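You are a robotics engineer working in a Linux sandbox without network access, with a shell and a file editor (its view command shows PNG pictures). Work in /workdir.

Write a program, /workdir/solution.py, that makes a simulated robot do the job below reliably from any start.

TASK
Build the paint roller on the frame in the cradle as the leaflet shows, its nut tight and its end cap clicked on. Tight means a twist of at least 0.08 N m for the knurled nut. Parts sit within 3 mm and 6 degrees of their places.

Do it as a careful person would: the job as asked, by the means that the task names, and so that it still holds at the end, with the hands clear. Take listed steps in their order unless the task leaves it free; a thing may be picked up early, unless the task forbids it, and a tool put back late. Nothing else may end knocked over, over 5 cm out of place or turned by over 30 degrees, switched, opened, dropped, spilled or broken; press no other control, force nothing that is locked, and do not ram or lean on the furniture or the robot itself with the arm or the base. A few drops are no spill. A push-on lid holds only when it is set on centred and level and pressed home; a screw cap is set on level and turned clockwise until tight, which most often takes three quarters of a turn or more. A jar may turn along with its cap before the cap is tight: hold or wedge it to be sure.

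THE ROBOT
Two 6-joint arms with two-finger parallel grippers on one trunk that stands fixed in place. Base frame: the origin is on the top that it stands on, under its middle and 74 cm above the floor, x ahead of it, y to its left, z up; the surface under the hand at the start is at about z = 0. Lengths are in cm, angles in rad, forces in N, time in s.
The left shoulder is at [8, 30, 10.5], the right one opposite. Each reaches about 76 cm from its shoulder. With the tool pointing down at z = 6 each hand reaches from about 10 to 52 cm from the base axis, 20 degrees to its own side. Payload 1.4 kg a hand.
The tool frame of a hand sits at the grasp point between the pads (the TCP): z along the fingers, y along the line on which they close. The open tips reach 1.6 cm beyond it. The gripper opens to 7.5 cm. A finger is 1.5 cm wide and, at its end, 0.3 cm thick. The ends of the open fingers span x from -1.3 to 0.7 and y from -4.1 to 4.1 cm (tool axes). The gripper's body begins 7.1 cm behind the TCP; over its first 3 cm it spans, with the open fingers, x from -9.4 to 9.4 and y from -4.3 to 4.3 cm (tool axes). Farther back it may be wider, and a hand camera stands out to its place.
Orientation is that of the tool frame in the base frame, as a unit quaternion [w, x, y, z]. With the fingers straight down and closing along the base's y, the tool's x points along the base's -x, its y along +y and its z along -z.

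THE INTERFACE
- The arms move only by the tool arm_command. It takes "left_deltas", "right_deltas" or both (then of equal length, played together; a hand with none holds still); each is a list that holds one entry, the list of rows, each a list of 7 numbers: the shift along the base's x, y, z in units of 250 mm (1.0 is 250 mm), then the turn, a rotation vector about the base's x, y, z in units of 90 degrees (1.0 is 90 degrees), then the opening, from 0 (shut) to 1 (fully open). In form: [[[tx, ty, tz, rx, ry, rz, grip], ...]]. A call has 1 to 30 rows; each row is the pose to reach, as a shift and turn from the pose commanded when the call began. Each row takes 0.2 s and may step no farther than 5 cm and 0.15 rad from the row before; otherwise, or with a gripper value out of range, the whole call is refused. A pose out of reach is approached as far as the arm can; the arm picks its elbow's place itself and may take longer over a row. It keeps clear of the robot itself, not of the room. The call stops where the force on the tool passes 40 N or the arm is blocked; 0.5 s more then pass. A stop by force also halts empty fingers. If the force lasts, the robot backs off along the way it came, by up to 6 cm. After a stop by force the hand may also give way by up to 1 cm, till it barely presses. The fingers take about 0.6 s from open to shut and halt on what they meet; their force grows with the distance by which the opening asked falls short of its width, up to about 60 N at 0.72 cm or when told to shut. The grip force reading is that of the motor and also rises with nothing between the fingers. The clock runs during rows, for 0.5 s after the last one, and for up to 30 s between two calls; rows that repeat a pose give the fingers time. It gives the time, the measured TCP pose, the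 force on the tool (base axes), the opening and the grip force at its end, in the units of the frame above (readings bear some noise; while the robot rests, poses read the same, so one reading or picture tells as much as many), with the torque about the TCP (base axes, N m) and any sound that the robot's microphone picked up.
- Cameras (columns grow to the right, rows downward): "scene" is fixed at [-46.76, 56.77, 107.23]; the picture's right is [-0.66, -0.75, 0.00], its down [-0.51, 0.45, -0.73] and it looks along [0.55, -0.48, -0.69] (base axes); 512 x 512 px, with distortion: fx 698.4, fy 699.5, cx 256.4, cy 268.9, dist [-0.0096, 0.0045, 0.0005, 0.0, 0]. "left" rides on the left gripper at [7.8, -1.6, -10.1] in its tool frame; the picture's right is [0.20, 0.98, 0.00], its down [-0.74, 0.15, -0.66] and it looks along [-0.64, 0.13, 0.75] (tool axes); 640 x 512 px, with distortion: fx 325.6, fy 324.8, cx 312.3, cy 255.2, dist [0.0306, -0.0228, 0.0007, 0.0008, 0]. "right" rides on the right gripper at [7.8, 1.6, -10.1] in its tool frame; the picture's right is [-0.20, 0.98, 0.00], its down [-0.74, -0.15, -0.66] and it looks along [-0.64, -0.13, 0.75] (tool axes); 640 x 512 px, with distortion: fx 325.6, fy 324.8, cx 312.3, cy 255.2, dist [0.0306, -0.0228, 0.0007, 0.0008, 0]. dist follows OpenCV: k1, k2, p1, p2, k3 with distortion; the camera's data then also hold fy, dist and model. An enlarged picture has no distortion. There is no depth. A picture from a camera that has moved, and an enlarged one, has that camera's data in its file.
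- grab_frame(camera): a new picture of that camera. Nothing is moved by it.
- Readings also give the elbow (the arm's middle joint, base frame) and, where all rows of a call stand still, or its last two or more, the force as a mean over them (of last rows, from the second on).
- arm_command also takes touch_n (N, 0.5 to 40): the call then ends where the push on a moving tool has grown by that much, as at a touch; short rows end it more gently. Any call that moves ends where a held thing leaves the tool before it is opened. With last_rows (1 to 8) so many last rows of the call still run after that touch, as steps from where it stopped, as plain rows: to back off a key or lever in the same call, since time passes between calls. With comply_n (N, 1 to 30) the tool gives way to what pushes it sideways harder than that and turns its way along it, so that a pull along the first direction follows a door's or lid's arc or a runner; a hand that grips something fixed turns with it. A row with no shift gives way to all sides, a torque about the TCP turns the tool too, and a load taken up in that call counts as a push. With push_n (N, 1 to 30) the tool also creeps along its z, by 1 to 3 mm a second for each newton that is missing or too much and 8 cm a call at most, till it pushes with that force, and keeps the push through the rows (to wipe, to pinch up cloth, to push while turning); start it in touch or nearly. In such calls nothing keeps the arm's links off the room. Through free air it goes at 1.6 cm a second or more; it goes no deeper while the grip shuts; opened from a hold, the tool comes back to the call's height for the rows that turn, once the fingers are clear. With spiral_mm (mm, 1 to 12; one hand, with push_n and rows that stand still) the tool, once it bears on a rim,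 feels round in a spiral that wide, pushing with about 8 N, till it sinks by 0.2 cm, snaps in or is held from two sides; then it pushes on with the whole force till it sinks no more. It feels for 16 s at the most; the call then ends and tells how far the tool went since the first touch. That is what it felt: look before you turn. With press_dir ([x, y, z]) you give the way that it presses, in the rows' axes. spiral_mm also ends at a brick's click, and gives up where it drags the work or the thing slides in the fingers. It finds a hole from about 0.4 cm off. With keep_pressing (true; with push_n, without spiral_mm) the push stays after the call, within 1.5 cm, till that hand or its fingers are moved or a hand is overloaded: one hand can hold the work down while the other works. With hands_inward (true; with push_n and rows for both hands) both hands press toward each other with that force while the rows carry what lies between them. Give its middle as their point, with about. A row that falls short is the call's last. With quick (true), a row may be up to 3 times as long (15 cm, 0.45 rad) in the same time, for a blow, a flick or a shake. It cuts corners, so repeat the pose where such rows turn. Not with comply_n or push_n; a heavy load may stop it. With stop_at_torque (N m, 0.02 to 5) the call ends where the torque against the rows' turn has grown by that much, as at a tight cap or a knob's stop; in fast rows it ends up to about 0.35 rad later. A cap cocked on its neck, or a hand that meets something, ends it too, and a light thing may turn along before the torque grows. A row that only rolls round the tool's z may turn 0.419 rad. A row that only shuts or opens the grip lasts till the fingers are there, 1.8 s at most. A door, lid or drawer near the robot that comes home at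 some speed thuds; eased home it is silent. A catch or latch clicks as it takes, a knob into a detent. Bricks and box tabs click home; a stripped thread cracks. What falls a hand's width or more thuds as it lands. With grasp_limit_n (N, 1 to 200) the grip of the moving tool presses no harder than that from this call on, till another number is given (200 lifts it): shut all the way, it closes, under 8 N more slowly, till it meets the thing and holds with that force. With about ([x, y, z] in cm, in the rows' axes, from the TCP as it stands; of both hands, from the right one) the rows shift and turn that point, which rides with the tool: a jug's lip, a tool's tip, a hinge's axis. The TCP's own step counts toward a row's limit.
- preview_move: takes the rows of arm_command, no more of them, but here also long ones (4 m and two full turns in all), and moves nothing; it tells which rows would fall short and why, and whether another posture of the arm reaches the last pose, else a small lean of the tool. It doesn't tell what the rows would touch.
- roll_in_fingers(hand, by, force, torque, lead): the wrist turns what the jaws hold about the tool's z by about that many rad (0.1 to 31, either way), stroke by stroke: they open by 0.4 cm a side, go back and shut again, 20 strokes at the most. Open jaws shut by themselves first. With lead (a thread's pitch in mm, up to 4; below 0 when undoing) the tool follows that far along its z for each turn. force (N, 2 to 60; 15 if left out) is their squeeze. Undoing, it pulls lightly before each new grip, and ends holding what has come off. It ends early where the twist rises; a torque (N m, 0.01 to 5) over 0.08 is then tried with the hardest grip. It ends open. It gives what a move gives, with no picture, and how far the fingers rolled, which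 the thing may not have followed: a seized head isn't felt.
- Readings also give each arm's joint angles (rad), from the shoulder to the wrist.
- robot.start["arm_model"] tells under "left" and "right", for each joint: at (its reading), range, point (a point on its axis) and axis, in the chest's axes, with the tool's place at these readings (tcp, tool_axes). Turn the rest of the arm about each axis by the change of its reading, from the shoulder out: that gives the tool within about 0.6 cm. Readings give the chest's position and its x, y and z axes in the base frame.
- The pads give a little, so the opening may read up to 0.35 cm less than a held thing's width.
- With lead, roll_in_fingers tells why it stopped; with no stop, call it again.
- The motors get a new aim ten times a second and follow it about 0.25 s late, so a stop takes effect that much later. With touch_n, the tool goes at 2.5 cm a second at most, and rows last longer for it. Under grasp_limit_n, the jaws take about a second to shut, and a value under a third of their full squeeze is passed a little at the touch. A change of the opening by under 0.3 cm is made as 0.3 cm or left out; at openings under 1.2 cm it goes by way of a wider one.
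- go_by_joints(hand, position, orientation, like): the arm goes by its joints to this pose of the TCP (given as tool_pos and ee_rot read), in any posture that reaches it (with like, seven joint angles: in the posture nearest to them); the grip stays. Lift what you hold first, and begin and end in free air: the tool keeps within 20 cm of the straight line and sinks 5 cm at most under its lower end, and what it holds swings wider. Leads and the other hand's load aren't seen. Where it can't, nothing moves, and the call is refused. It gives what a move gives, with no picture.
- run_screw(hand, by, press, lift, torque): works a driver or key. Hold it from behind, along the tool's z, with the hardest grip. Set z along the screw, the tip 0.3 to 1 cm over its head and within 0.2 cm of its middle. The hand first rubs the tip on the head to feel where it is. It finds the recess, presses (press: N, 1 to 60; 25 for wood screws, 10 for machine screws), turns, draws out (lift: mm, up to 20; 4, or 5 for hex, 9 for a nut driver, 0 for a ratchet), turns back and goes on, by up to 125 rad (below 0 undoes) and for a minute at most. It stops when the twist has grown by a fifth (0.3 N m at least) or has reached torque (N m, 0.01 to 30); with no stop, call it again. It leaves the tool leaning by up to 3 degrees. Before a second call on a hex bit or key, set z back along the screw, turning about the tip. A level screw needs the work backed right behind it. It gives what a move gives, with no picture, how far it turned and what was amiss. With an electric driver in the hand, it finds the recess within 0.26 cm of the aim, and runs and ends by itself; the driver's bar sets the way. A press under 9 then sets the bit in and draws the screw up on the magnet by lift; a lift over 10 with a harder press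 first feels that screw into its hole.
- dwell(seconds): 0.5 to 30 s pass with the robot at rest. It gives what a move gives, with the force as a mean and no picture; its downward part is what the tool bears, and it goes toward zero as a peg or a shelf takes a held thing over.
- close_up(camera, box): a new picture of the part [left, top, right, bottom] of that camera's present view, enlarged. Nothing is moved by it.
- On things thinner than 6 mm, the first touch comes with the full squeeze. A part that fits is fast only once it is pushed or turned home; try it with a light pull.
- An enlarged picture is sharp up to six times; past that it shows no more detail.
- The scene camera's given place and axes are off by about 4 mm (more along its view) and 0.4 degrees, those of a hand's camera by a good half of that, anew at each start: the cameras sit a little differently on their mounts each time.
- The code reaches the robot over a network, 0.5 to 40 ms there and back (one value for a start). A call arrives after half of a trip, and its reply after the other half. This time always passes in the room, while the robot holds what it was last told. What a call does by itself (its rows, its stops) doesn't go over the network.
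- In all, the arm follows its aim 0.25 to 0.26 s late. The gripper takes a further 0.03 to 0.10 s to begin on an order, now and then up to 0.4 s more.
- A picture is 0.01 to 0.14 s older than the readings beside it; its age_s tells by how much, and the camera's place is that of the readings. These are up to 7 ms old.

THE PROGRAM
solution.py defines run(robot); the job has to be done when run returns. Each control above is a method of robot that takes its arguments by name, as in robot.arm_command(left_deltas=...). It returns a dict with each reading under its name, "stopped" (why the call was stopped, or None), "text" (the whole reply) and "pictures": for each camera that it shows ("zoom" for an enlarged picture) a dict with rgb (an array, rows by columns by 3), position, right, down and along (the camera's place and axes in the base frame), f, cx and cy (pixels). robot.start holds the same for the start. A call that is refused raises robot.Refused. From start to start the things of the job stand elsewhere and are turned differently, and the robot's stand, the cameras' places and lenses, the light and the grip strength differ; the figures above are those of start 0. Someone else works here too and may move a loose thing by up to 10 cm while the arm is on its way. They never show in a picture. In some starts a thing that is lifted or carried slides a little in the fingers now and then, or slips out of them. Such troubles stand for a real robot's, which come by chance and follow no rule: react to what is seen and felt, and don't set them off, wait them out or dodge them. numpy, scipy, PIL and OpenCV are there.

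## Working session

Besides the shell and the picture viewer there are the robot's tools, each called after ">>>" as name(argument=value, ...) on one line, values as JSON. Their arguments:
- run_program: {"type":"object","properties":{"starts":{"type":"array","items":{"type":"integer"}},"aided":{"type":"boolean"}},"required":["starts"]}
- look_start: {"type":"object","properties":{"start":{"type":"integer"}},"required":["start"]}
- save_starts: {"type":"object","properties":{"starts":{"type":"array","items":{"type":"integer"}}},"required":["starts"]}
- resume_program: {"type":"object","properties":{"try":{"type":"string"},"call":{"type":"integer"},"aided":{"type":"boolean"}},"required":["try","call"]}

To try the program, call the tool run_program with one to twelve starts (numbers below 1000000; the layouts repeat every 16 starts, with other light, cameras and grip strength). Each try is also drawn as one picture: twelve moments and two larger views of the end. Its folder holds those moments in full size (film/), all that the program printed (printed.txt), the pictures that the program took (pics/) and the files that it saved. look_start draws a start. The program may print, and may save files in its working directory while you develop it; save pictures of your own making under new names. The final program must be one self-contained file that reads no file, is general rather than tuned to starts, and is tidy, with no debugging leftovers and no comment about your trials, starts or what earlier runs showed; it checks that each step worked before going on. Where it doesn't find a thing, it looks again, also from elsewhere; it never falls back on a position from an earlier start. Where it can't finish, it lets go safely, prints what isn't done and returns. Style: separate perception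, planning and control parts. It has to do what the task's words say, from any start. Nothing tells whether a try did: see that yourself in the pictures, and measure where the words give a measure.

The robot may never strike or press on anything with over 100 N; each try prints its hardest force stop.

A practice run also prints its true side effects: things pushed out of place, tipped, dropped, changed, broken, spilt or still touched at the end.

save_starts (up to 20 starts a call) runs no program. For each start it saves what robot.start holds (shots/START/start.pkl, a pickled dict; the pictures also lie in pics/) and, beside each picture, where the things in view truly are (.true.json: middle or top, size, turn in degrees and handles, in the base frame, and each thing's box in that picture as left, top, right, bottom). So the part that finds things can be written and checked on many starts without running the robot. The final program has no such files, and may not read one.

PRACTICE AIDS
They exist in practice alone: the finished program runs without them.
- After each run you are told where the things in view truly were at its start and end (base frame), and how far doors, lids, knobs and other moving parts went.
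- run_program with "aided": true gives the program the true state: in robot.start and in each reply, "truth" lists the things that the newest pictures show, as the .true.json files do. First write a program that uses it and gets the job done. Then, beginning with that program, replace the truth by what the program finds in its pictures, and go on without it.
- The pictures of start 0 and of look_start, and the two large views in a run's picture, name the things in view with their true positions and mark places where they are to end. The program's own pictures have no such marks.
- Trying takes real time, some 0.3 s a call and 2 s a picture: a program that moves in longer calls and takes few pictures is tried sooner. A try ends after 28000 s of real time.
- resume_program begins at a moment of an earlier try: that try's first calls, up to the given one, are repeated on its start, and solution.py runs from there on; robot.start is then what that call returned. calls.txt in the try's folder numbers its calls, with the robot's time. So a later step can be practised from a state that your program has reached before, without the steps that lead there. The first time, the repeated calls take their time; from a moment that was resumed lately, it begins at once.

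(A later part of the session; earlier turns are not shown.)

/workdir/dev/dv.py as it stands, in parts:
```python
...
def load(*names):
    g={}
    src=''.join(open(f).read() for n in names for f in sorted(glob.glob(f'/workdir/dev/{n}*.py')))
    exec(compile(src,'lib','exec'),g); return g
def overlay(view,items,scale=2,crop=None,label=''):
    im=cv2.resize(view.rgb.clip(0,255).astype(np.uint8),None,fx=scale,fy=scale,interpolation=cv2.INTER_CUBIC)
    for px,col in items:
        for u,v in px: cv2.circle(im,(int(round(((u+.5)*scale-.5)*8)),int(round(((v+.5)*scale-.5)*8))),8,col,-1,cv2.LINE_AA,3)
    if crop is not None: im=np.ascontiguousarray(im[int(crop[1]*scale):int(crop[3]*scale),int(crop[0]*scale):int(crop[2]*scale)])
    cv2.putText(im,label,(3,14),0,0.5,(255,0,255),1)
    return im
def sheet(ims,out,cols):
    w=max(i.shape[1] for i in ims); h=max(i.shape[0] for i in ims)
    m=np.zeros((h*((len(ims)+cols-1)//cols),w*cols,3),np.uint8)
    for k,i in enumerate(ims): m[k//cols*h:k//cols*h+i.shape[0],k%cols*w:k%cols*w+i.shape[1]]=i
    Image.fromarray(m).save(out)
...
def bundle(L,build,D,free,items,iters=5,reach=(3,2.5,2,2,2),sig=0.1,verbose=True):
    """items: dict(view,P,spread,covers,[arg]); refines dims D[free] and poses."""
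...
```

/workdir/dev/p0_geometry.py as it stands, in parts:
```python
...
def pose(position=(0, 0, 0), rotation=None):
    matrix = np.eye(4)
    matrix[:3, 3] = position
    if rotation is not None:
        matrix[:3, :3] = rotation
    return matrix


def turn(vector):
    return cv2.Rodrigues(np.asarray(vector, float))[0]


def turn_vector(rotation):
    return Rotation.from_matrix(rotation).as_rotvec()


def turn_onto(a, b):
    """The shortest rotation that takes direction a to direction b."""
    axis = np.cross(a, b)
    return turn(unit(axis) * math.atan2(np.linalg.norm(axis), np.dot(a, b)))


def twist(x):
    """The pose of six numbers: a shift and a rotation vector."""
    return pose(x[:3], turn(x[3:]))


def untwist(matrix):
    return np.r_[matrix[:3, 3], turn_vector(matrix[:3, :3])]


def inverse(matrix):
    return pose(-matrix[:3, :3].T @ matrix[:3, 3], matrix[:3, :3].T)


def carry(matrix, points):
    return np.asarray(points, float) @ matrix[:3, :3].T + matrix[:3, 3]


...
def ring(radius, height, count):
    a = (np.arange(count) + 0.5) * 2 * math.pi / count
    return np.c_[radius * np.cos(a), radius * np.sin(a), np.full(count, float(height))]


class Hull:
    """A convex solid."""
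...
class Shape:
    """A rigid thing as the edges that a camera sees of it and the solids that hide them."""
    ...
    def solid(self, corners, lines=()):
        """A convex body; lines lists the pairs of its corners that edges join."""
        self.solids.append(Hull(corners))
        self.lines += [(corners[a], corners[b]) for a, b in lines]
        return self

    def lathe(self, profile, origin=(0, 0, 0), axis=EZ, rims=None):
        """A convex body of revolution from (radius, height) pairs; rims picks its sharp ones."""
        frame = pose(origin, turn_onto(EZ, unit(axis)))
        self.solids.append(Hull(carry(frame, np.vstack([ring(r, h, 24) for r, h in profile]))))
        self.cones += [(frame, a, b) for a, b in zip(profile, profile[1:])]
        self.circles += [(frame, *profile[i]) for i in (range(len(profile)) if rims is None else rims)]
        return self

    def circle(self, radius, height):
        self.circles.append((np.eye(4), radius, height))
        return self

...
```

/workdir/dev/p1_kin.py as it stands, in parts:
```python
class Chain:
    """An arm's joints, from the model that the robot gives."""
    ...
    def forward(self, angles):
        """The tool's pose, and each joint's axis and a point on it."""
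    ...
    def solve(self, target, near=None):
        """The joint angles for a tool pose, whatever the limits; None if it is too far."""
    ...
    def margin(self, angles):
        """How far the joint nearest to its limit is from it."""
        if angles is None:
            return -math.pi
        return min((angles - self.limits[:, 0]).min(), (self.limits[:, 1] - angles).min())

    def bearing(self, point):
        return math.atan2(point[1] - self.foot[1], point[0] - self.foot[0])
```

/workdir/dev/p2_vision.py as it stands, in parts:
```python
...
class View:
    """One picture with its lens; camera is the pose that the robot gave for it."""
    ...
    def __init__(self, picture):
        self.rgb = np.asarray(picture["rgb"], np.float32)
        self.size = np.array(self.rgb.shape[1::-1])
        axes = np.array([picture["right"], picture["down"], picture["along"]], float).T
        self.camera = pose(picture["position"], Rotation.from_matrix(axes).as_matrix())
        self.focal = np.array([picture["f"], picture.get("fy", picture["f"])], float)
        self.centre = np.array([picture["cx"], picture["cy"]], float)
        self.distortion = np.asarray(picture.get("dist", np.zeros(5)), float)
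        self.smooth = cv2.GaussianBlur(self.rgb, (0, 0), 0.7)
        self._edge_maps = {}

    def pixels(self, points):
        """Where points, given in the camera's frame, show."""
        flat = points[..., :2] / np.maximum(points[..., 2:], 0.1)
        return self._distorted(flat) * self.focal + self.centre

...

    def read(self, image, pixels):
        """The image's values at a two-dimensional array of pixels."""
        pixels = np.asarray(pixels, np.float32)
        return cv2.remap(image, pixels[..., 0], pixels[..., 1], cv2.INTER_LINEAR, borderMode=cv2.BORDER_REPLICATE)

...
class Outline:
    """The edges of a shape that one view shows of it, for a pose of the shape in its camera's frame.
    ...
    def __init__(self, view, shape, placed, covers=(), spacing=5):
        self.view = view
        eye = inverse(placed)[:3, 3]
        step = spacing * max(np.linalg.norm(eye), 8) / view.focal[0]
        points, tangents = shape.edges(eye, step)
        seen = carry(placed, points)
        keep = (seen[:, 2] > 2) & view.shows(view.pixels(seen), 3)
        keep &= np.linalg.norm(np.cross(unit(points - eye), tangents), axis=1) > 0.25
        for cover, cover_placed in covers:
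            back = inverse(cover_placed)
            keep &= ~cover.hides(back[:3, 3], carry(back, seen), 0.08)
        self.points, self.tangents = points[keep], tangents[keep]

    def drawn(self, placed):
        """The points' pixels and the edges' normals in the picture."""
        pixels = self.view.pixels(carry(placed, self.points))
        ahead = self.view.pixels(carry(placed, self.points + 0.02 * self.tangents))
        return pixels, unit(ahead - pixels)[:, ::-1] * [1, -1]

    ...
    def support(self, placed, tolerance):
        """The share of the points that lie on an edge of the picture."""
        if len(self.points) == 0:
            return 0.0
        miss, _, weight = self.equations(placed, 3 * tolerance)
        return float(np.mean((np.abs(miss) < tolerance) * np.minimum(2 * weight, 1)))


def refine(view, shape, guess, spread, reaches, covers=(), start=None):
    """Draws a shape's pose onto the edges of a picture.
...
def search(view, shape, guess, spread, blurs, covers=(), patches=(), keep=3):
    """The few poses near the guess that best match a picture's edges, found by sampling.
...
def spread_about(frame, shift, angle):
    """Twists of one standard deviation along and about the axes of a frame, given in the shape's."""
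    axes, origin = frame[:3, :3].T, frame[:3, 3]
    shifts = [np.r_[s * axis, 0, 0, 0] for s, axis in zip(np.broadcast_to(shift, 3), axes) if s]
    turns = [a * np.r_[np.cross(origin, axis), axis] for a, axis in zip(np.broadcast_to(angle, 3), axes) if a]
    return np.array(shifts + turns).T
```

```bash
cd /workdir; cat > dev/p3_models.py <<'E'


# ======================================================================================
# Perception: what the hand, the cradle and the parts look like
# ======================================================================================

FULL_OPENING = 7.5
SPINDLE_TIP = 16.4
SHOULDER = 4.0
HANDLE = np.array([[x, y, 9.5] for x in np.arange(12.0, 22.0) for y in (-0.8, 0.8)])


def cradle_shape():
    """The cradle with the frame: the origin is on the table under the spindle, x along the handle."""
    shape = Shape().box((-2.95, 24.02), (-2.976, 2.976), (0, 1.19))
    for side in (-1, 1):
        ys = (side * 0.348, side * 1.583)
        shape.box((-1.18, 3.607), ys, (1.19, 2.985))
        shape.box((3.607, 7.779), ys, (1.19, 7.017))
        shape.box((7.779, 19.49), ys, (1.19, 2.985))
        shape.box((19.49, 21.46), (side * 1.351, side * 2.171), (8.156, 9.855))
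    shape.box((19.49, 21.46), (-2.171, 2.171), (1.19, 8.156))
    shape.box((23.035, 24.02), (-2.165, 2.165), (1.19, 9.858))
    shape.lathe([(0.3, SHOULDER), (0.3, SPINDLE_TIP - 0.1), (0.2, SPINDLE_TIP)], rims=[2])
    shape.lathe([(0.56, SHOULDER - 0.2), (0.56, SHOULDER)], rims=[1])
    shape.lathe([(0.79, 10.81), (1.3, 12.2), (1.3, 21.99), (0.9, 22.96)], (0, 0, 9.486), EX, rims=[0, 3])
    shape.lathe([(0.3, 7.49), (0.3, 10.81)], (0, 0, 9.486), EX, rims=[])
    return shape.lathe([(0.3, 0), (0.3, 7.67)], (4.56, 0, 2.4), (2.93, 0, 7.086), rims=[])


def hand_shape(opening):
    """The gripper in its tool frame; only the fingers' edges are drawn."""
    shape = Shape()
    tip = [(0.68, 0.012, 1.57), (-0.52, 0.012, 1.57), (0.68, 0.29, 1.57), (-0.52, 0.29, 1.57)]
    waist = [(-2.894, 0.078, -1.137), (0.68, 0.775, -1.137), (0.68, 0.078, -1.137), (-2.894, 0.5, -1.137)]
    knee = [(-4.5, 0.1, -2.7), (0.68, 1.425, -2.7), (0.68, 0.1, -2.7), (-4.5, 0.9, -2.7)]
    root = [(-9.4, 0.2, -5.2), (0.68, 2.466, -5.2), (0.68, 0.2, -5.2), (-9.4, 1.5, -5.2)]
    for side in (-1, 1):
        for corners, lines in ((tip + waist, [(0, 1), (0, 2), (1, 4), (2, 5)]), (waist + knee, [(1, 5)]),
                               (knee + root, [(1, 5)])):
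            shape.solid((np.array(corners) + [0, opening / 2, 0]) * [1, side, 1], lines)
        shape.solid([[x, side * (opening / 2 + y), z] for x in (-9.4, 0.7) for y in (0.2, 3) for z in (-8.7, -5.2)])
    shape.solid([[x, y, z] for x in (-9.5, 0.7) for y in (-4.5, 4.5) for z in (-8.7, -6.3)])
    return shape


def wrist_solids(camera):
    """What lies behind the palm: the motor, the wrist, and the camera with its stalk."""
    cube = np.array([[x, y, z] for x in (-1, 1) for y in (-1, 1) for z in (-1, 1)], float)
    back = camera[:3, 3] - camera[:3, 2]
    motor = np.vstack([ring(3.2, -8.7, 8), ring(4.5, -22, 8)]) - 4.3 * EX
    return [Hull(motor), Hull(back + 1.6 * cube @ camera[:3, :3].T), Hull(np.vstack([back + cube, cube + [-2, 0, -13]]))]
E
cat > dev/p5_control.py <<'E'


# ======================================================================================
# Control: the arms and their cameras
# ======================================================================================

class Link:
    """The robot's calls and its latest readings."""

    def __init__(self, robot):
        self.robot, self.reading = robot, dict(robot.start)

    def call(self, name, **arguments):
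        reply = getattr(self.robot, name)(**arguments)
        self.reading.update(reply)
        return reply

    def picture(self, camera, box=None):
        if box is None:
            return View(self.call("grab_frame", camera=camera)["pictures"][camera])
        return View(self.call("close_up", camera=camera, box=[int(edge) for edge in box])["pictures"]["zoom"])


class PoseErrors:
    """Learns how an arm's true tool pose differs from the one that it reads.

    The causes are offsets of the joints, their sag under load, and the place of the arm's foot.
    """

    SIGMAS = np.r_[np.array([1.5, 0.7, 0.7, 2, 2, 2]) * DEG, np.full(3, 0.9 * DEG), 1.2, 1.2, 0.6]
    NOISE = np.r_[np.full(3, 0.1), np.full(3, 0.3 * DEG)]

    def __init__(self, chain):
        self.chain = chain
        self.mean, self.covariance = np.zeros(len(self.SIGMAS)), np.diag(self.SIGMAS ** 2)
        self.rest, self.rest_angles = np.zeros(6), chain.home

    def _effects(self, angles):
        tool, jacobian = self.chain.jacobian(angles)
        _, axes, points = self.chain.forward(angles)
        hand = carry(tool, (-4, 0, -11))
        sag = [jacobian[:, j] * -np.cross(axes[j], hand - points[j])[2] / arm for j, arm in ((1, 35), (2, 25), (3, 10))]
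        return np.c_[jacobian, np.transpose(sag), np.vstack([tool[:3, :3].T, np.zeros((3, 3))])]

    def error(self, angles):
        nearness = math.exp(-((angles - self.rest_angles) ** 2).sum())
        return twist(self._effects(angles) @ self.mean + nearness * self.rest)

    def spread(self, angles):
        """Twists of the tool of one standard deviation each."""
        effects = self._effects(angles)
        return np.linalg.cholesky(effects @ self.covariance @ effects.T + np.diag((2 * self.NOISE) ** 2))

    def learn(self, angles, error):
        effects, seen = self._effects(angles), untwist(error)
        if np.abs(angles - self.rest_angles).max() > 0.08:
            gain = self.covariance @ effects.T @ np.linalg.inv(
                effects @ self.covariance @ effects.T + np.diag(self.NOISE ** 2))
            self.mean = self.mean + gain @ (seen - effects @ self.mean)
            self.covariance = self.covariance - gain @ effects @ self.covariance
            self.rest_angles = angles
        self.rest = seen - effects @ self.mean


class Arm:
    """One arm.  Its poses are the true ones, as far as they are known."""

    STICKING = np.array([0.1, 0.2, 0.25, 0.45, 0.4, 0.4]) * DEG

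    def __init__(self, link, side):
        self.link, self.side = link, side
        start = link.reading
        self.chain = Chain(start["arm_model"][side], pose(start["chest position"], np.transpose(start["chest axes"])))
        self.errors = PoseErrors(self.chain)
        self.given_mount = inverse(self.read) @ View(start["pictures"][side]).camera
        self.mount = self.given_mount
        self.grip = 1.0
        self.wound = np.zeros(6)

    def _reading(self, name):
        return np.array(self.link.reading[f"{self.side}_{name}"], float)

    @property
    def read(self):
        return pose(self._reading("tool_pos"), Rotation.from_quat(np.roll(self._reading("ee_rot"), -1)).as_matrix())

    @property
    def angles(self):
        coarse = self._reading("joint angles")[self.chain.real]
        fine = self.chain.solve(self.read, coarse)
        return coarse if fine is None else fine

    @property
    def tool(self):
        return self.read @ self.errors.error(self.angles)

    @property
    def camera(self):
        return self.tool @ self.mount

    @property
    def opening(self):
        return float(self._reading("width"))

    @property
    def force(self):
        return self._reading("ft_force")

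    def tool_at(self, angles):
        return self.chain.forward(angles)[0] @ self.errors.error(angles)

    def angles_for(self, target, near=None):
        """The joint readings that put the tool at the target; None if it is too far."""
        angles = self.chain.solve(target, near)
        for _ in range(3):
            if angles is not None:
                angles = self.chain.solve(target @ inverse(self.errors.error(angles)), angles)
        return angles

    def line(self, target, step=1.5):
        """The joint angles along the straight way to a target, eased at both ends."""
        start, path = self.tool, [self.angles]
        shift, rotation = target[:3, 3] - start[:3, 3], turn_vector(target[:3, :3] @ start[:3, :3].T)
        for share in eased(max(np.linalg.norm(shift) / step, np.linalg.norm(rotation) / 0.06)):
            angles = self.angles_for(pose(start[:3, 3] + share * shift, turn(share * rotation) @ start[:3, :3]), path[-1])
            path.append(path[-1] if angles is None else self.chain.limited(angles))
        return path[1:]

    def follow(self, path, **options):
        """Moves through joint angles, one a row, leading each joint by what it would stick."""
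        for first in range(0, len(path), 30):
            start = self.angles
            origin, before, wound, rows = self.chain.forward(start)[0], start, self.wound, []
            for angles in path[first:first + 30]:
                moving = np.abs(angles - before) > 0.04 * DEG
                wound = np.where(moving, np.sign(angles - before) * self.STICKING, wound)
                before = np.where(moving, angles, before)
                aim = angles + wound - self.wound
                rows.append(self._row(origin, self.chain.forward(aim)[0]))
            reply = self.link.call("arm_command", **{f"{self.side}_deltas": [rows]}, **options)
            self.wound = np.clip(self.wound + aim - self.angles, -self.STICKING, self.STICKING)
            if reply["stopped"]:
                return reply["stopped"]
        return None

    def _row(self, origin, aim):
        rotation = turn_vector(aim[:3, :3] @ origin[:3, :3].T)
        return [*map(float, (aim[:3, 3] - origin[:3, 3]) / 25), *map(float, rotation / (90 * DEG)), self.grip]

    def move(self, target, step=1.5, **options):
        return self.follow(self.line(target, step), **options)

    def settle(self, target, tolerance, tries=4):
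        """Corrects until the tool rests within the tolerance of the target."""
        for _ in range(tries):
            miss = untwist(inverse(target) @ self.tool)
            if max(np.linalg.norm(miss[:3]), 8 * np.linalg.norm(miss[3:])) < tolerance:
                return True
            self.move(target)
        return False

    def set_opening(self, opening, **options):
        self.grip = float(np.clip(opening / FULL_OPENING, 0, 1))
        self.link.call("arm_command", **{f"{self.side}_deltas": [[[0.0] * 6 + [self.grip]] * 3]}, **options)

    def look(self, centre=None, width=None):
        """A picture of the hand's camera: all of it, or so many cm around a point, enlarged."""
        if centre is None:
            return self.link.picture(self.side)
        lens = View(self.link.robot.start["pictures"][self.side])
        return self.link.picture(self.side, lens.box_around(carry(inverse(self.camera), centre), width))


def eased(steps):
    """Shares of a way that start and end slowly, for about that many even steps."""
    share = np.linspace(0, 1, math.ceil(1.2 * steps + 0.01) + 1)[1:]
    return share - 0.6 * np.sin(2 * math.pi * share) / (2 * math.pi)
E
python3 - <<'E'
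import re
s=open('/workdir/dev/p1_kin.py').read()
s=s.replace('''    def bearing(self''','''    def limited(self, angles):
        return np.clip(angles, self.limits[:, 0] + 0.01, self.limits[:, 1] - 0.01)

    def bearing(self''')
open('/workdir/dev/p1_kin.py','w').write(s)
s=open('/workdir/dev/p2_vision.py').read()
s=s.replace('''    def read(self, image''','''    def box_around(self, point, width):
        """The square of pixels that spans so many cm around a point in the camera's frame."""
        side = np.clip(round(width * self.focal[0] / max(point[2], 1)), 64, self.size.min())
        corner = np.clip(np.round(self.pixels(point) - side / 2), 0, self.size - side)
        return [*corner, *(corner + side)]

    def read(self, image''')
open('/workdir/dev/p2_vision.py','w').write(s)
import pickle,numpy as np
log=pickle.load(open('/workdir/runs/004_start7/log.pkl','rb'))
for e in log[:8]: print(e['cam'],e['box'],{k:np.round(v,3) for k,v in e['pic'].items() if k not in('rgb','model')})
E
```

```text
scene None {'position': array([  5.89,   0.16, 107.51]), 'right': array([ 0.008, -1.   ,  0.   ]), 'down': array([-0.988, -0.008, -0.155]), 'along': array([ 0.155,  0.001, -0.988]), 'f': np.float64(528.3), 'cx': np.float64(256.4), 'cy': np.float64(268.9), 'fy': np.float64(529.2), 'dist': array([-0.01 ,  0.004,  0.   ,  0.   ,  0.   ]), 'age_s': np.float64(0.075)}
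scene [197, 186, 307, 296] {'position': array([  5.89,   0.16, 107.51]), 'right': array([ 0.008, -1.   ,  0.   ]), 'down': array([-0.988, -0.008, -0.155]), 'along': array([ 0.155,  0.001, -0.988]), 'f': np.float64(2457.8), 'cx': np.float64(276.5), 'cy': np.float64(385.6), 'age_s': np.float64(0.085)}
scene [198, 111, 308, 221] {'position': array([  5.89,   0.16, 107.51]), 'right': array([ 0.008, -1.   ,  0.   ]), 'down': array([-0.988, -0.008, -0.155]), 'along': array([ 0.155,  0.001, -0.988]), 'f': np.float64(2455.9), 'cx': np.float64(271.6), 'cy': np.float64(734.1), 'age_s': np.float64(0.095)}
left None {'position': array([16.56, 21.8 , 29.76]), 'right': array([ 0.298,  0.951, -0.086]), 'down': array([ 0.432, -0.054,  0.9  ]), 'along': array([ 0.851, -0.305, -0.427]), 'f': np.float64(325.6), 'cx': np.float64(312.3), 'cy': np.float64(255.2), 'fy': np.float64(324.8), 'dist': array([ 0.031, -0.023,  0.001,  0.001,  0.   ]), 'age_s': np.float64(0.042)}
left None {'position': array([17.52,  9.33, 27.66]), 'right': array([ 0.728,  0.682, -0.079]), 'down': array([ 0.362, -0.284,  0.888]), 'along': array([ 0.583, -0.674, -0.454]), 'f': np.float64(325.6), 'cx': np.float64(312.3), 'cy': np.float64(255.2), 'fy': np.float64(324.8), 'dist': array([ 0.031, -0.023,  0.001,  0.001,  0.   ]), 'age_s': np.float64(0.043)}
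left None {'position': array([13.74,  2.33, 27.38]), 'right': array([ 0.082,  0.994, -0.069]), 'down': array([0.463, 0.023, 0.886]), 'along': array([ 0.882, -0.104, -0.459]), 'f': np.float64(325.6), 'cx': np.float64(312.3), 'cy': np.float64(255.2), 'fy': np.float64(324.8), 'dist': array([ 0.031, -0.023,  0.001,  0.001,  0.   ]), 'age_s': np.float64(0.023)}
left None {'position': array([24.82, 12.05, 27.72]), 'right': array([ 0.996,  0.05 , -0.075]), 'down': array([ 0.089, -0.459,  0.884]), 'along': array([ 0.01 , -0.887, -0.461]), 'f': np.float64(325.6), 'cx': np.float64(312.3), 'cy': np.float64(255.2), 'fy': np.float64(324.8), 'dist': array([ 0.031, -0.023,  0.001,  0.001,  0.   ]), 'age_s': np.float64(0.039)}
left None {'position': array([16.68, 10.18, 30.12]), 'right': array([ 0.722,  0.682, -0.12 ]), 'down': array([ 0.255, -0.1  ,  0.962]), 'along': array([ 0.644, -0.725, -0.246]), 'f': np.float64(325.6), 'cx': np.float64(312.3), 'cy': np.float64(255.2), 'fy': np.float64(324.8), 'dist': array([ 0.031, -0.023,  0.001,  0.001,  0.   ]), 'age_s': np.float64(0.03)}
```

```bash
cd /workdir; ls dev; grep -c box_around dev/p2_vision.py; grep -c "def limited" dev/p1_kin.py
python3 - <<'E'
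s=open('/workdir/dev/p5_control.py').read()
old=s[s.index("    def look(self"):s.index("def eased")]
new='''    def look(self, centre=None, width=None):
        """A picture of the hand's camera: all of it, or so many cm around a point, enlarged."""
        box = None if centre is None else self.lens.box_around(carry(inverse(self.camera), centre), width)
        view = self.link.picture(self.side, box)
        view.camera = self.camera
        view.covers = [(hand_shape(self.opening), inverse(self.mount))]
        return view


'''
s=s.replace(old,new)
s=s.replace('''        self.given_mount = inverse(self.read) @ View(start["pictures"][side]).camera
        self.mount = self.given_mount
''','''        self.lens = View(start["pictures"][side])
        self.mount = inverse(self.read) @ self.lens.camera
''')
open('/workdir/dev/p5_control.py','w').write(s)
s=open('/workdir/dev/p2_vision.py').read()
if 'self.covers' not in s:
    s=s.replace("        self._edge_maps = {}\n","        self.covers = []\n        self._edge_maps = {}\n")
    s=s.replace("for cover, cover_placed in covers:","for cover, cover_placed in [*view.covers, *covers]:")
open('/workdir/dev/p2_vision.py','w').write(s)
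E
cat >> dev/p3_models.py <<'E'


class Kind:
    """A sort of part: round bodies as (radius, height) profiles, with the origin under its middle."""

    def __init__(self, name, colour, bodies, circles, fingertips):
        self.name, self.colour, self.bodies, self.fingertips = name, colour, bodies, fingertips
        self.shape = Shape()
        for profile, rims in bodies:
            self.shape.lathe(profile, rims=rims)
        for radius, height in circles:
            self.shape.circle(radius, height)
        self.radius = max(r for profile, _ in bodies for r, _ in profile)
        self.height = max(h for profile, _ in bodies for _, h in profile)
        self.gripped = 2 * max(r for r, _ in bodies[-1][0])
        self.hull = Hull(np.vstack([ring(r, h, 10) for profile, _ in bodies for r, h in profile]))


COLLAR = Kind("collar", "black", [([(0.9, 0), (0.9, 0.9)], None)], [(0.4, 0.9)], 0.15)
FLANGED_HUB = Kind("flanged hub", "white", [([(2.4, 0), (2.4, 0.35)], None), ([(1.85, 0.35), (1.85, 1.6), (1.65, 1.8)], [2])], [(0.4, 1.8)], 0.55)
CAGE = Kind("cage", "green", [([(1.8, 0), (1.8, 4.8)], None)], [(0.4, 4.8)], 1.5)
PLAIN_HUB = Kind("plain hub", "white", [([(1.85, 0), (1.85, 1.2), (1.65, 1.4)], [0, 2])], [(0.4, 1.4)], 0.2)
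NUT = Kind("nut", "brass", [([(1.25, 0), (1.25, 1.1)], None)], [(0.35, 1.1)], 0.15)
SLEEVE = Kind("sleeve", "yellow", [([(2.8, 0), (2.8, 10.2)], None)], [(2.1, 10.2)], 4.2)
CAP = Kind("end cap", "black", [([(2.3, 0), (2.3, 1.0), (2.0, 1.2)], [0, 1])], [], 0.15)
E
cat > dev/p6_planning.py <<'E'


# ======================================================================================
# Planning: grasps and ways that keep clear of everything
# ======================================================================================

def tool_axes(heading, tilt):
    """The fingers point down, leaning by the tilt toward the heading."""
    return turn(heading * EZ) @ turn(-tilt * EY) @ np.diag([-1.0, 1.0, -1.0])


def grasp_pose(kind, foot, heading, tilt):
    """The tool's pose that has an upright part between the pads, their lowest corner at its height."""
    axes = tool_axes(heading, tilt)
    outward = np.array([math.cos(heading), math.sin(heading), 0])
    corner = foot + kind.fingertips * EZ - (0.45 if kind.height < 2 else 0.2) * outward
    return pose(corner - axes @ [0.68, 0, 1.57], axes)


def cylinder_points(radius, bottom, top, step=0.8):
    count = max(6, round(2 * math.pi * radius / step))
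    sides = [ring(radius, z, count) for z in np.linspace(bottom, top, math.ceil((top - bottom) / step) + 1)]
    return np.vstack(sides + [ring(radius / 2, top, count // 2)])


class Space:
    """The room that one hand, with what it holds, has among the things around it."""

    def __init__(self, arm, points, opening, load=None):
        self.arm, self.points = arm, points
        self.solids = hand_shape(opening).solids + wrist_solids(arm.mount) + ([load] if load else [])
        self.corners = np.vstack([solid.corners for solid in self.solids])

    def clearance(self, tool, table=True):
        near = carry(inverse(tool), self.points)
        least = min(4.0, carry(tool, self.corners)[:, 2].min()) if table else 4.0
        for solid in self.solids:
            inside = ((near > solid.corners.min(0) - least) & (near < solid.corners.max(0) + least)).all(1)
            if inside.any():
                least = min(least, solid.clearance(near[inside]).min())
        return least

    def along(self, path):
        return min(self.clearance(self.arm.tool_at(angles)) for angles in path)

    def route(self, goal):
        """Joint angles from where the arm is to the goal, over what lies between; None if there is no way."""
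        start = self.arm.angles
        wanted = min(2.0, 0.8 * self.along([start, goal]))
        for height in (0, 14, 18, 22, 26, 30):
            stops = [start, self._raised(start, height), self._raised(goal, height), goal]
            path = self._through(stops)
            if self.along(path) >= wanted:
                return path
        return None

    def _raised(self, angles, height):
        tool = self.arm.tool_at(angles)
        raised = self.arm.angles_for(pose([*tool[:2, 3], max(tool[2, 3], height)], tool[:3, :3]), angles)
        return angles if raised is None or tool[2, 3] >= height else self.arm.chain.limited(raised, 3 * DEG)

    def _through(self, stops):
        path = []
        for a, b in zip(stops, stops[1:]):
            if np.abs(b - a).max() > 1e-3:
                tools = [self.arm.tool_at(a + share * (b - a)) for share in np.linspace(0, 1, 7)]
                moves = np.array([untwist(inverse(p) @ q) for p, q in zip(tools, tools[1:])])
                steps = 6 * max(np.linalg.norm(moves[:, :3], axis=1).max() / 2.5, np.linalg.norm(moves[:, 3:], axis=1).max() / 0.085)
                path += [a + share * (b - a) for share in eased(steps)]
        return path or [stops[-1]]
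E
sed -i 's/def limited(self, angles):/def limited(self, angles, margin=0.01):/; s/self.limits\[:, 0\] + 0.01, self.limits\[:, 1\] - 0.01/self.limits[:, 0] + margin, self.limits[:, 1] - margin/' dev/p1_kin.py
cat > dev/build.py <<'E'
import sys,glob
src=''.join(open(f).read() for f in sorted(glob.glob('/workdir/dev/p[0-9]_*.py')))
for f in sys.argv[1:]: src+='\n\n'+open('/workdir/dev/'+f).read()
open('/workdir/solution.py','w').write(src)
compile(src,'solution.py','exec'); print(len(src.splitlines()),'lines')
E
cat > dev/t1.py <<'E'
import pickle
np.set_printoptions(precision=2,suppress=True,linewidth=170)
NAMES={'spindle collar':COLLAR,'flanged roller hub':FLANGED_HUB,'roller cage':CAGE,'plain roller hub':PLAIN_HUB,'knurled nut':NUT,'roller sleeve':SLEEVE,'roller end cap':CAP}
CRADLE=cradle_shape()
LOG=[]
OUT=open('out.txt','w')
def say(*a): print(*a,file=OUT,flush=True)
def green(v):
    r,g,b=v.smooth.transpose(2,0,1)
    return cv2.GaussianBlur(((g>1.3*r+3)&(g>1.15*b)).astype(np.float32),(0,0),2)*0.15
def fit_mount(arm):
    v=arm.lens; g=inverse(arm.mount); sp=spread_about(arm.mount,.25,.15*DEG); S=hand_shape(arm.opening)
    P,s=max((refine(v,S,g,sp,(6,4,3,2.5),start=x) for x in search(v,S,g,sp,(8,8,5,5,3))),key=lambda a:a[1])
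    say('mount',arm.side,s,inverse(P)[:3,3]-arm.mount[:3,3]); arm.mount=inverse(P)
def adj(T):
    R,p=T[:3,:3],T[:3,3]; px=np.cross(np.eye(3),p)
    return np.block([[R,px@R],[np.zeros((3,3)),R]])
def sight(arm,W,first=False):
    v=arm.look(); g=inverse(v.camera)@W
    sp=adj(inverse(W)@arm.tool)@arm.errors.spread(arm.angles)
    c=search(v,CRADLE,g,sp,(12,12,8,8,5,5,3),patches=[(HANDLE,green(v))]) if first else [g]
    P,s=max((refine(v,CRADLE,g,sp,(8,6,4,3,2.5),start=x) for x in c),key=lambda a:a[1])
    T=W@inverse(P)@inverse(arm.mount); d=untwist(inverse(arm.tool)@T)
    say('sight',arm.side,'%.2f'%s,d[:3],d[3:]/DEG)
    arm.errors.learn(arm.angles,inverse(arm.read)@T)
def cloud(W,parts,skip=None):
    pts=[carry(W,np.vstack([np.linspace(a,b,max(2,int(np.linalg.norm(np.subtract(a,b))/.7))) for a,b in CRADLE.lines])),
      carry(W,cylinder_points(.3,3,16.4)),carry(W@pose([10.8,0,9.5],turn_onto(EZ,EX)),cylinder_points(1.3,0,12)),
      cylinder_points(6,0,12,1.5),cylinder_points(3.5,12,40,1.5)]
    pts+=[cylinder_points(k.radius,0,k.height)+p for i,(k,p) in enumerate(parts) if i!=skip]
    return np.vstack(pts)
def go(arm,space,T):
    q=arm.angles_for(T); path=space.route(q)
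    st=arm.follow(path); m0=untwist(inverse(T)@arm.tool); t=arm.link.reading['t']
    arm.settle(T,.08); m=untwist(inverse(T)@arm.tool)
    say('go',arm.side,len(path),st,'margin %.1f'%(arm.chain.margin(q)/DEG),m0[:3],m0[3:]/DEG,'->',m[:3],m[3:]/DEG,'%.1f'%(arm.link.reading['t']-t))
def setup(robot):
    link=Link(robot); arms=[Arm(link,s) for s in('left','right')]
    truth=robot.start['truth']
    fr=[t for t in truth if t['name']=='roller frame'][0]; W=pose([fr['centre'][0]-11.2,fr['centre'][1],0])
    parts=[(NAMES[t['name']],np.array([*t['centre'][:2],0.])) for t in truth if t['name'] in NAMES]
    S=W[:3,3]
    for arm,sg in zip(arms,(1,-1)):
        fit_mount(arm); sp=Space(arm,cloud(W,parts),7.5)
        for i,(p,tilt,dy) in enumerate((([20,sg*16,23],30,0),([34,sg*12,19],18,.6),([22,sg*7,22],22,-.3),([22,sg*26,21],28,.7))):
            go(arm,sp,pose(p,tool_axes(arm.chain.bearing(p)-sg*dy,tilt*DEG))); sight(arm,W,i<2)
        arm.park=arm.tool
    return link,arms,W,parts
def choose(arm,kind,p,points,tilt):
    sp=Space(arm,points,min(7.5,kind.gripped+2.4)); best=None
    for d in np.arange(-90,91,15)*DEG:
        T=grasp_pose(kind,p,arm.chain.bearing(p)+d,tilt)
        if min(arm.chain.margin(arm.angles_for(pose([0,0,z])@T)) for z in(0,8))<5*DEG: continue
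        c=min(sp.clearance(pose([0,0,z])@T,False) for z in(0,2,4,6,8,10))
        if best is None or min(c,2.5)-.5*abs(d)>best[0]: best=(min(c,2.5)-.5*abs(d),T,c,d/DEG)
    say('grasp',kind.name,best[2:]); return best[1]
def shot(arm,tag,c,w,**k):
    v=arm.look(c,w); v.covers=[]
    LOG.append(dict(tag=tag,side=arm.side,rgb=v.rgb.astype(np.uint8),camera=v.camera,focal=v.focal,centre=v.centre,dist=v.distortion,mount=arm.mount,opening=arm.opening,at=c,**k))
def run(robot):
    link,arms,W,parts=setup(robot)
    for arm,sg in zip(arms,(1,-1)):
        for i,(k,p) in enumerate(parts):
            if (p[1]-1)*sg<0: continue
            T=choose(arm,k,p,cloud(W,parts,i),(25 if k is SLEEVE else 17)*DEG)
            arm.set_opening(min(7.5,k.gripped+2.4))
            for z in (k.height-k.fingertips+3,1.0):
                H=pose([0,0,z])@T
                if z>1: go(arm,Space(arm,cloud(W,parts),7.5),H)
                elif k is SLEEVE: continue
                else: arm.move(H); arm.settle(H,.1)
                shot(arm,k.name,p+[0,0,k.height/2],max(k.height,2*k.radius)*1.3+2,foot=p)
            arm.move(pose([0,0,7])@T)
        go(arm,Space(arm,cloud(W,parts),7.5),arm.park)
    pickle.dump(LOG,open('log.pkl','wb'))
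E
python3 dev/build.py t1.py
```

```text
base0.py
c1.py
dv.py
f2.py
mont.py
p0_geometry.py
p1_kin.py
p2_vision.py
p3_models.py
p5_control.py
1
1
813 lines
```

>>> run_program(starts=[7], aided=true)

```text
start 7: the program ran to its end; ended at 156 s after 152 calls; force stops 0; side effects: none; picture: runs/008_start7/film.png
truly, at the start (base frame, cm): spindle collar middle [38.5, -17.6, 0.5], turned -133.0 degrees; spindle collar middle [40.1, 10.5, 0.5], turned -13.0 degrees; flanged roller hub middle [13.8, 5.9, 0.9], turned -9.0 degrees; roller cage middle [19.9, -11.2, 2.4], turned -117.0 degrees; plain roller hub middle [39.6, -10.9, 0.7], turned -58.0 degrees; roller sleeve middle [17.9, 15.9, 5.1], turned 11.0 degrees; knurled nut middle [28.2, -11.7, 0.6], turned -8.0 degrees; roller end cap middle [29.1, -22.4, 0.6], turned 113.0 degrees; folded teal t-shirt middle [33.7, 42.5, 3.1], turned -89.0 degrees; folded teal t-shirt middle [34.0, 42.9, 1.0], turned -91.0 degrees; roller frame middle [36.2, 1.0, 9.3], turned 0.0 degrees; leaflet middle [63.4, 2.4, 13.3], turned -96.0 degrees
truly, at the end (base frame, cm): spindle collar middle [38.5, -17.6, 0.5], turned -133.0 degrees; spindle collar middle [35.0, 10.1, 0.5], turned -12.0 degrees; flanged roller hub middle [13.8, 5.9, 0.9], turned -9.0 degrees; roller cage middle [19.9, -11.2, 2.4], turned -117.0 degrees; plain roller hub middle [39.6, -10.9, 0.7], turned -58.0 degrees; roller sleeve middle [17.9, 15.9, 5.1], turned 11.0 degrees; knurled nut middle [28.2, -11.7, 0.6], turned -8.0 degrees; roller end cap middle [29.1, -22.4, 0.6], turned 113.0 degrees; folded teal t-shirt middle [33.7, 42.5, 3.1], turned -89.0 degrees; folded teal t-shirt middle [34.0, 42.9, 1.0], turned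 -91.0 degrees; roller frame middle [36.2, 1.0, 9.3], turned 0.0 degrees
```

```bash
cd /workdir; cat runs/008_start7/out.txt; python3 - <<'E'
import sys; sys.path.insert(0,'dev')
from dv import *
log=pickle.load(open('runs/008_start7/log.pkl','rb'))
sheet([cv2.resize(e['rgb'][::-1,::-1],(400,400),interpolation=cv2.INTER_AREA) for e in log],'/tmp/a.png',5)
E
```

```text
mount left 0.9909047484397888 [-0.36  0.08 -0.19]
go left 16 None margin 12.8 [ 0.06 -0.02  0.09] [-0.04  0.26  0.92] -> [-0.05  0.01 -0.  ] [-0.02 -0.03 -0.47] 2.9
sight left 0.80 [-0.21 -0.36 -0.33] [-0.44 -0.75 -0.05]
go left 9 None margin 10.8 [0.03 0.05 0.04] [-0.08  0.12 -0.6 ] -> [-0.04 -0.01 -0.05] [ 0.11 -0.19  0.21] 2.2
sight left 0.77 [0.   0.08 0.14] [-0.04  0.22 -0.24]
go left 8 None margin 11.5 [-0.05 -0.    0.06] [-0.04 -0.22  0.98] -> [-0.11  0.03 -0.08] [-0.33 -0.18  0.04] 3.2
sight left 0.72 [-0.01  0.07  0.03] [ 0.15  0.33 -0.23]
go left 13 None margin 3.7 [-0.15 -0.07 -0.13] [ 0.06 -0.45 -0.69] -> [ 0.01 -0.02  0.01] [ 0.27 -0.18  0.15] 1.4
sight left 0.83 [-0.09  0.   -0.02] [-0.26 -0.14  0.04]
mount right 0.9677419066429138 [-0.02 -0.16  0.11]
go right 16 None margin 12.7 [ 0.25  0.06 -0.08] [-0.2   0.19  0.07] -> [-0.14 -0.06  0.09] [ 0.08 -0.1   0.21] 2.9
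sight right 0.89 [ 0.05 -0.22  0.02] [ 0.04  1.52 -3.35]
go right 9 None margin 12.9 [ 0.26 -0.15  0.02] [0.63 0.63 0.77] -> [0.1  0.13 0.07] [-0.31  0.21  0.09] 2.9
sight right 0.89 [ 0.01 -0.25 -0.04] [-0.08 -0.1   0.43]
go right 8 None margin 13.1 [-0.18 -0.02  0.06] [ 0.02  0.23 -0.66] -> [ 0.03  0.07 -0.09] [ 0.06  0.07 -0.19] 2.8
sight right 0.83 [ 0.06 -0.14  0.11] [0.01 0.12 0.3 ]
go right 13 None margin 4.2 [0.04 0.13 0.04] [-0.23  0.27  0.56] -> [-0.    0.06  0.03] [-0.    0.08 -0.02] 2.9
sight right 0.90 [-0.1  -0.09 -0.14] [ 0.14 -0.57 -0.1 ]
grasp collar (np.float64(2.246273694630677), np.float64(29.999999999999996))
go left 17 None margin 38.0 [0.03 0.13 0.06] [-0.06  0.59  0.94] -> [-0.03  0.02  0.04] [-0.14  0.02 -0.44] 2.1
grasp flanged hub (np.float64(1.93933197306062), np.float64(0.0))
go left 34 None margin 42.0 [-0.22  0.    0.11] [ 0.24 -0.41  0.18] -> [ 0.02  0.02 -0.01] [ 0.06 -0.01 -0.03] 2.2
grasp sleeve (4.0, np.float64(0.0))
go left 9 None margin 23.2 [-0.01 -0.2  -0.05] [ 0.26 -0.02  0.65] -> [0.01 0.02 0.03] [-0.25  0.17  0.24] 1.5
go left 7 None margin 3.5 [-0.23  0.13  0.16] [ 0.12 -0.22 -1.19] -> [-0.03  0.01 -0.06] [ 0.01 -0.1   0.26] 1.5
grasp collar (np.float64(2.680080450564082), np.float64(29.999999999999996))
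go right 13 None margin 42.8 [-0.2   0.02 -0.04] [-0.28  0.09 -0.32] -> [ 0.02  0.07 -0.  ] [ 0.12  0.15 -0.12] 2.1
grasp cage (np.float64(3.22199476146518), np.float64(0.0))
go right 17 None margin 35.4 [0.4  0.14 0.11] [-0.25  0.52 -0.38] -> [ 0.17 -0.04  0.07] [0.03 0.38 0.1 ] 2.8
grasp plain hub (np.float64(2.3110340388317154), np.float64(-29.999999999999996))
go right 20 None margin 39.5 [ 0.44 -0.43 -0.02] [0.21 0.57 0.11] -> [ 0.01 -0.06  0.12] [0.01 0.01 0.14] 3.0
grasp nut (np.float64(2.8983579980138443), np.float64(-14.999999999999998))
go right 7 None margin 45.5 [ 0.27 -0.04 -0.02] [0.27 0.75 0.34] -> [ 0.08 -0.06  0.03] [-0.02  0.11 -0.23] 2.8
grasp end cap (4.0, np.float64(0.0))
go right 6 None margin 44.4 [ 0.1   0.05 -0.06] [0.29 0.16 0.3 ] -> [ 0.   -0.03 -0.05] [0.02 0.13 0.12] 2.8
go right 10 None margin 4.3 [ 0.01  0.09 -0.08] [0.69 0.89 0.28] -> [-0.05  0.04  0.04] [-0.23  0.16 -0.05] 2.8
```

View /tmp/a.png

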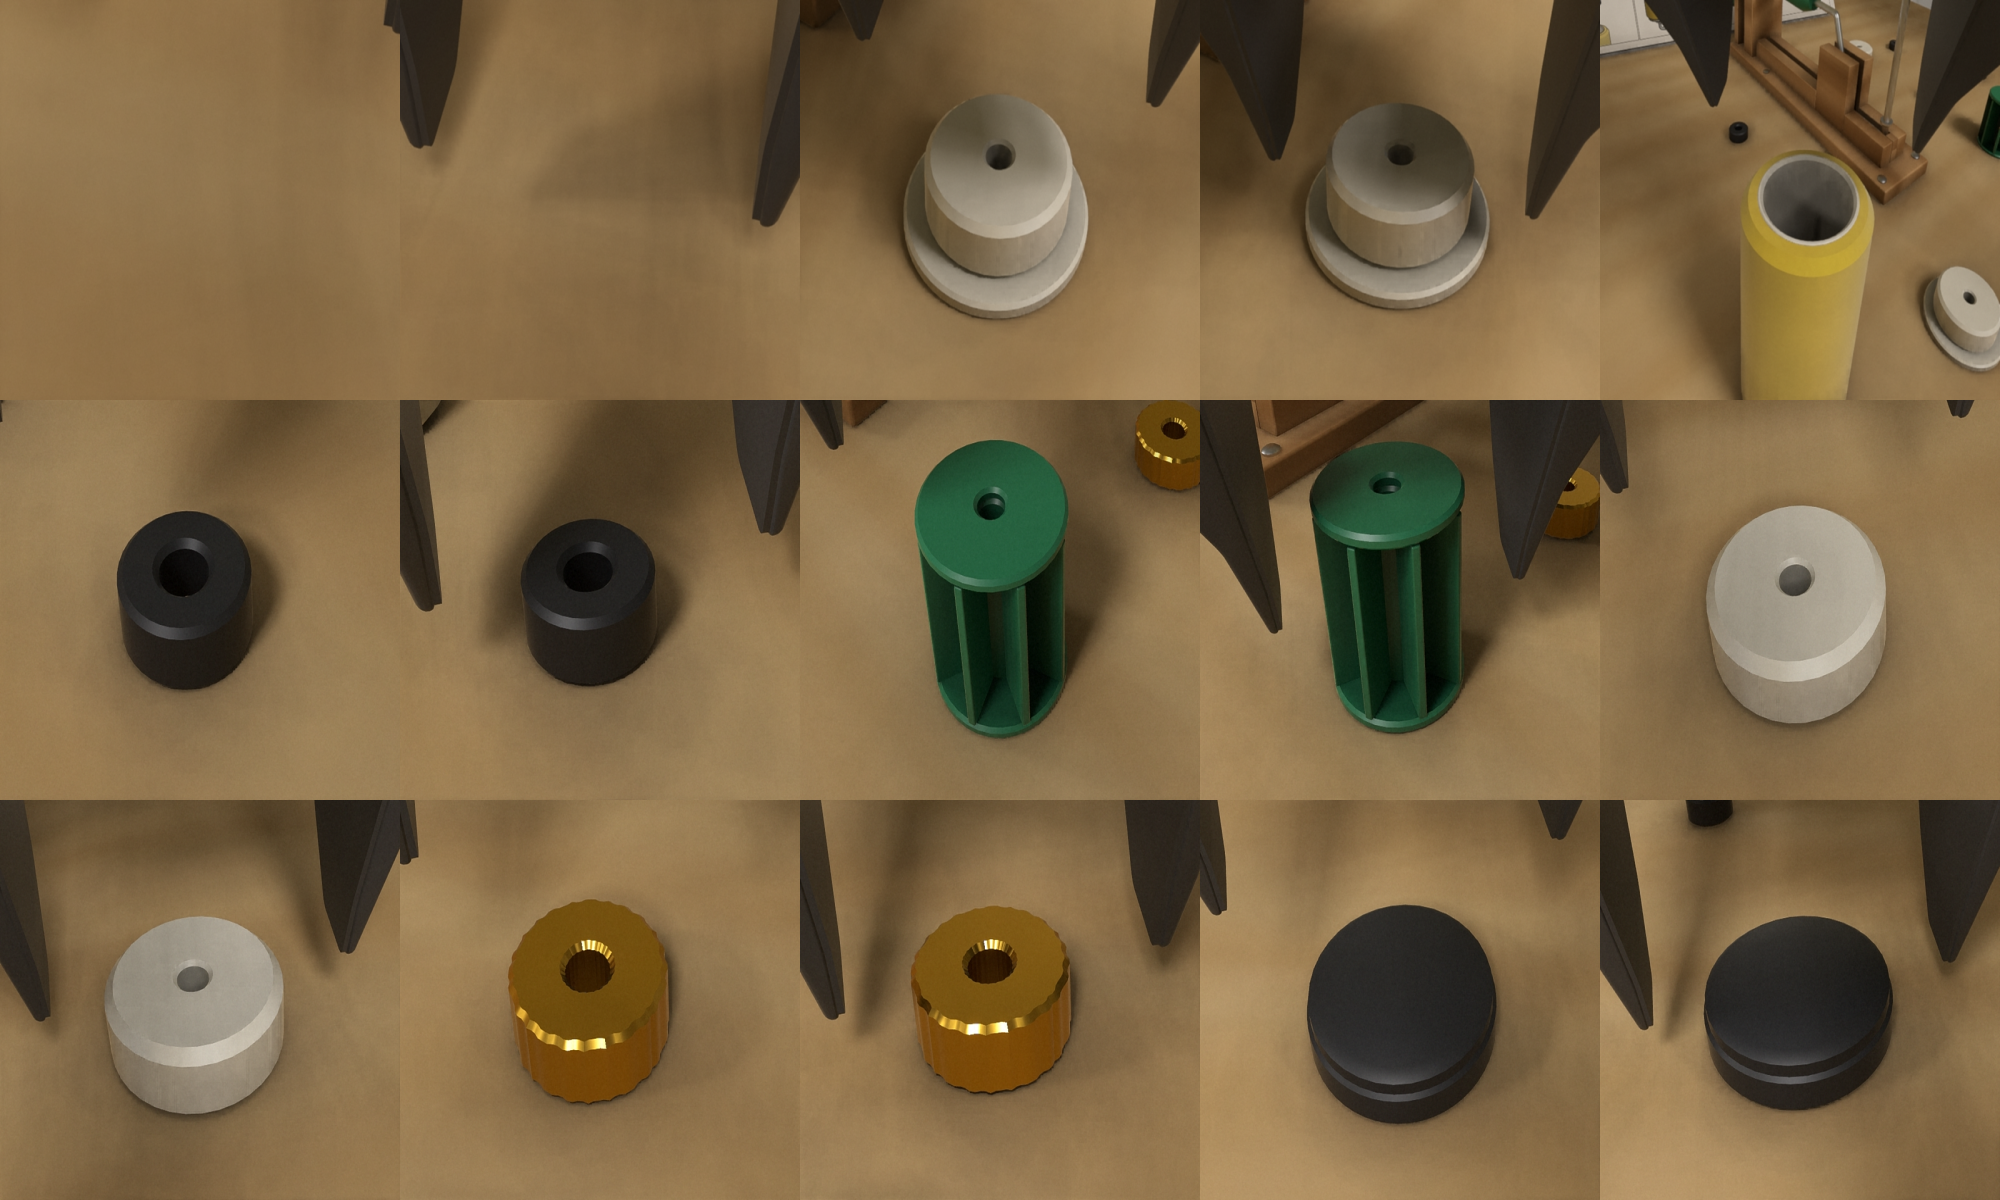

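```bash
cd /workdir; cat > dev/k1.py <<'E'
import sys; sys.path.insert(0,'/workdir/dev')
from dv import *
L=load('p0','p1','p2','p3'); globals().update(L)
def mkview(e):
    v=View(dict(rgb=e['rgb'],right=e['camera'][:3,0],down=e['camera'][:3,1],along=e['camera'][:3,2],position=e['camera'][:3,3],f=e['focal'][0],fy=e['focal'][1],cx=e['centre'][0],cy=e['centre'][1],dist=e['dist']))
    if 'mount' in e: v.covers=[(hand_shape(e['opening']),inverse(e['mount']))]
    return v
def G(D): return type('G',(),D)
def disc(D):
    g=G(D); return Shape().lathe([(g.r,g.b),(g.r,g.h-g.c),(g.r-g.e,g.h)]).circle(g.i,g.h)
def flanged(D):
    g=G(D); return Shape().lathe([(g.R,g.b),(g.R,g.H-g.C),(g.R-g.E,g.H)]).lathe([(g.r,g.H),(g.r,g.h-g.c),(g.r-g.e,g.h)]).circle(g.i,g.h)
def cage(D):
    g=G(D); return Shape().lathe([(g.r,g.b),(g.r,g.t)],rims=[0]).lathe([(g.q,g.t),(g.q,g.h-g.T)],rims=[]).lathe([(g.r,g.h-g.T),(g.r,g.h-g.c),(g.r-g.e,g.h)]).circle(g.i,g.h)
def sleeve(D):
    g=G(D); return Shape().lathe([(g.r,g.b),(g.r,g.h-g.c),(g.r-g.e,g.h)],rims=[0,1]).circle(g.i,g.h).circle(g.j,g.h)
def cap(D):
    g=G(D); return Shape().lathe([(g.r,g.b),(g.r,g.H),(g.r-g.E,g.H+g.E)],rims=[0,1]).lathe([(g.q,g.h-g.c),(g.q-g.e,g.h)],rims=[0])
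M={'collar':(disc,dict(r=.9,h=.9,b=0,c=.08,e=.08,i=.42),'b c e i'),
 'plain hub':(disc,dict(r=1.85,h=1.4,b=0,c=.2,e=.2,i=.42),'b c e i'),
 'nut':(disc,dict(r=1.23,h=1.1,b=0,c=.1,e=.1,i=.42),'b c e i'),
 'flanged hub':(flanged,dict(R=2.4,H=.4,C=.08,E=.08,r=1.85,h=1.8,b=0,c=.2,e=.2,i=.42),'H C E r b c e i'),
 'cage':(cage,dict(r=1.8,h=4.8,b=0,t=.3,T=.3,q=1.75,c=.1,e=.1,i=.42),'b T q c e i'),
 'sleeve':(sleeve,dict(r=2.8,h=10.2,b=.5,c=.5,e=.5,i=2.1,j=1.95),'c i j'),
 'end cap':(cap,dict(r=2.3,b=0,H=.6,E=.1,q=2.25,h=1.2,c=.3,e=.6),'b H q c')}
if __name__=='__main__':
  log=[e for f in sys.argv[1:] for e in pickle.load(open(f,'rb'))[2:]]; ims=[]
  for name,(b,D,free) in M.items():
    items=[]; S=b(D)
    for e in log:
        if e['tag']!=name: continue
        v=mkview(e); g=inverse(v.camera)@pose(e['foot']); sp=spread_about(np.eye(4),(.3,.3,.1),(.2*DEG,.2*DEG,0))
        P,s=max((refine(v,S,g,sp,(12,8,6,4),start=x) for x in search(v,S,g,sp,(24,16,12,8,8,5))),key=lambda a:a[1])
        items.append(dict(view=v,P=P,guess=g,spread=sp,rs=2))
    print(name); D=bundle(L,b,D,free.split(),items,iters=8,reach=(5,4,3,3,2.5,2),verbose=False)
    for e in items:
        o=Outline(e['view'],b(D),e['P']); print('  ',untwist(inverse(e['guess'])@e['P'])[:3],round(o.support(e['P'],1.5),2))
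    ims.append(overlay(e['view'],[(o.drawn(e['P'])[0],(0,255,255))],1)[::-1,::-1])
  sheet(ims,'/tmp/a.png',4)
E
python3 dev/k1.py runs/008_start7/log.pkl
```

```text
collar
b=0.032(4), c=0.086(2), e=0.080(1), i=0.416(2)
   [-0.088  0.157  0.033] 0.85
   [-0.078  0.102  0.032] 0.88
plain hub
b=0.066(6), c=0.203(3), e=0.202(2), i=0.415(3)
   [-0.144  0.097  0.046] 0.9
   [-0.128  0.101 -0.037] 0.9
nut
b=0.053(5), c=0.082(3), e=0.073(2), i=0.431(2)
   [-0.232  0.088  0.35 ] 0.71
   [-0.201  0.066  0.286] 0.78
flanged hub
H=0.434(5), C=0.114(6), E=0.068(3), r=1.846(2), b=0.083(7), c=0.153(4), e=0.152(2), i=0.410(5)
   [ 0.172 -0.133  0.257] 0.9
   [ 0.115 -0.143  0.221] 0.89
cage
b=-0.009(16), T=0.236(5), q=1.765(4), c=0.088(4), e=0.076(3), i=0.412(5)
   [0.041 0.146 0.303] 0.84
   [-0.007  0.212  0.324] 0.81
sleeve
c=0.472(15), i=2.114(8), j=1.997(10)
   [ 0.098 -0.081  0.161] 0.86
end cap
b=0.069(45), H=0.702(45), q=2.214(3), c=0.153(44)
   [-0.113 -0.05   0.164] 0.93
   [-0.131  0.015  0.154] 0.93
```

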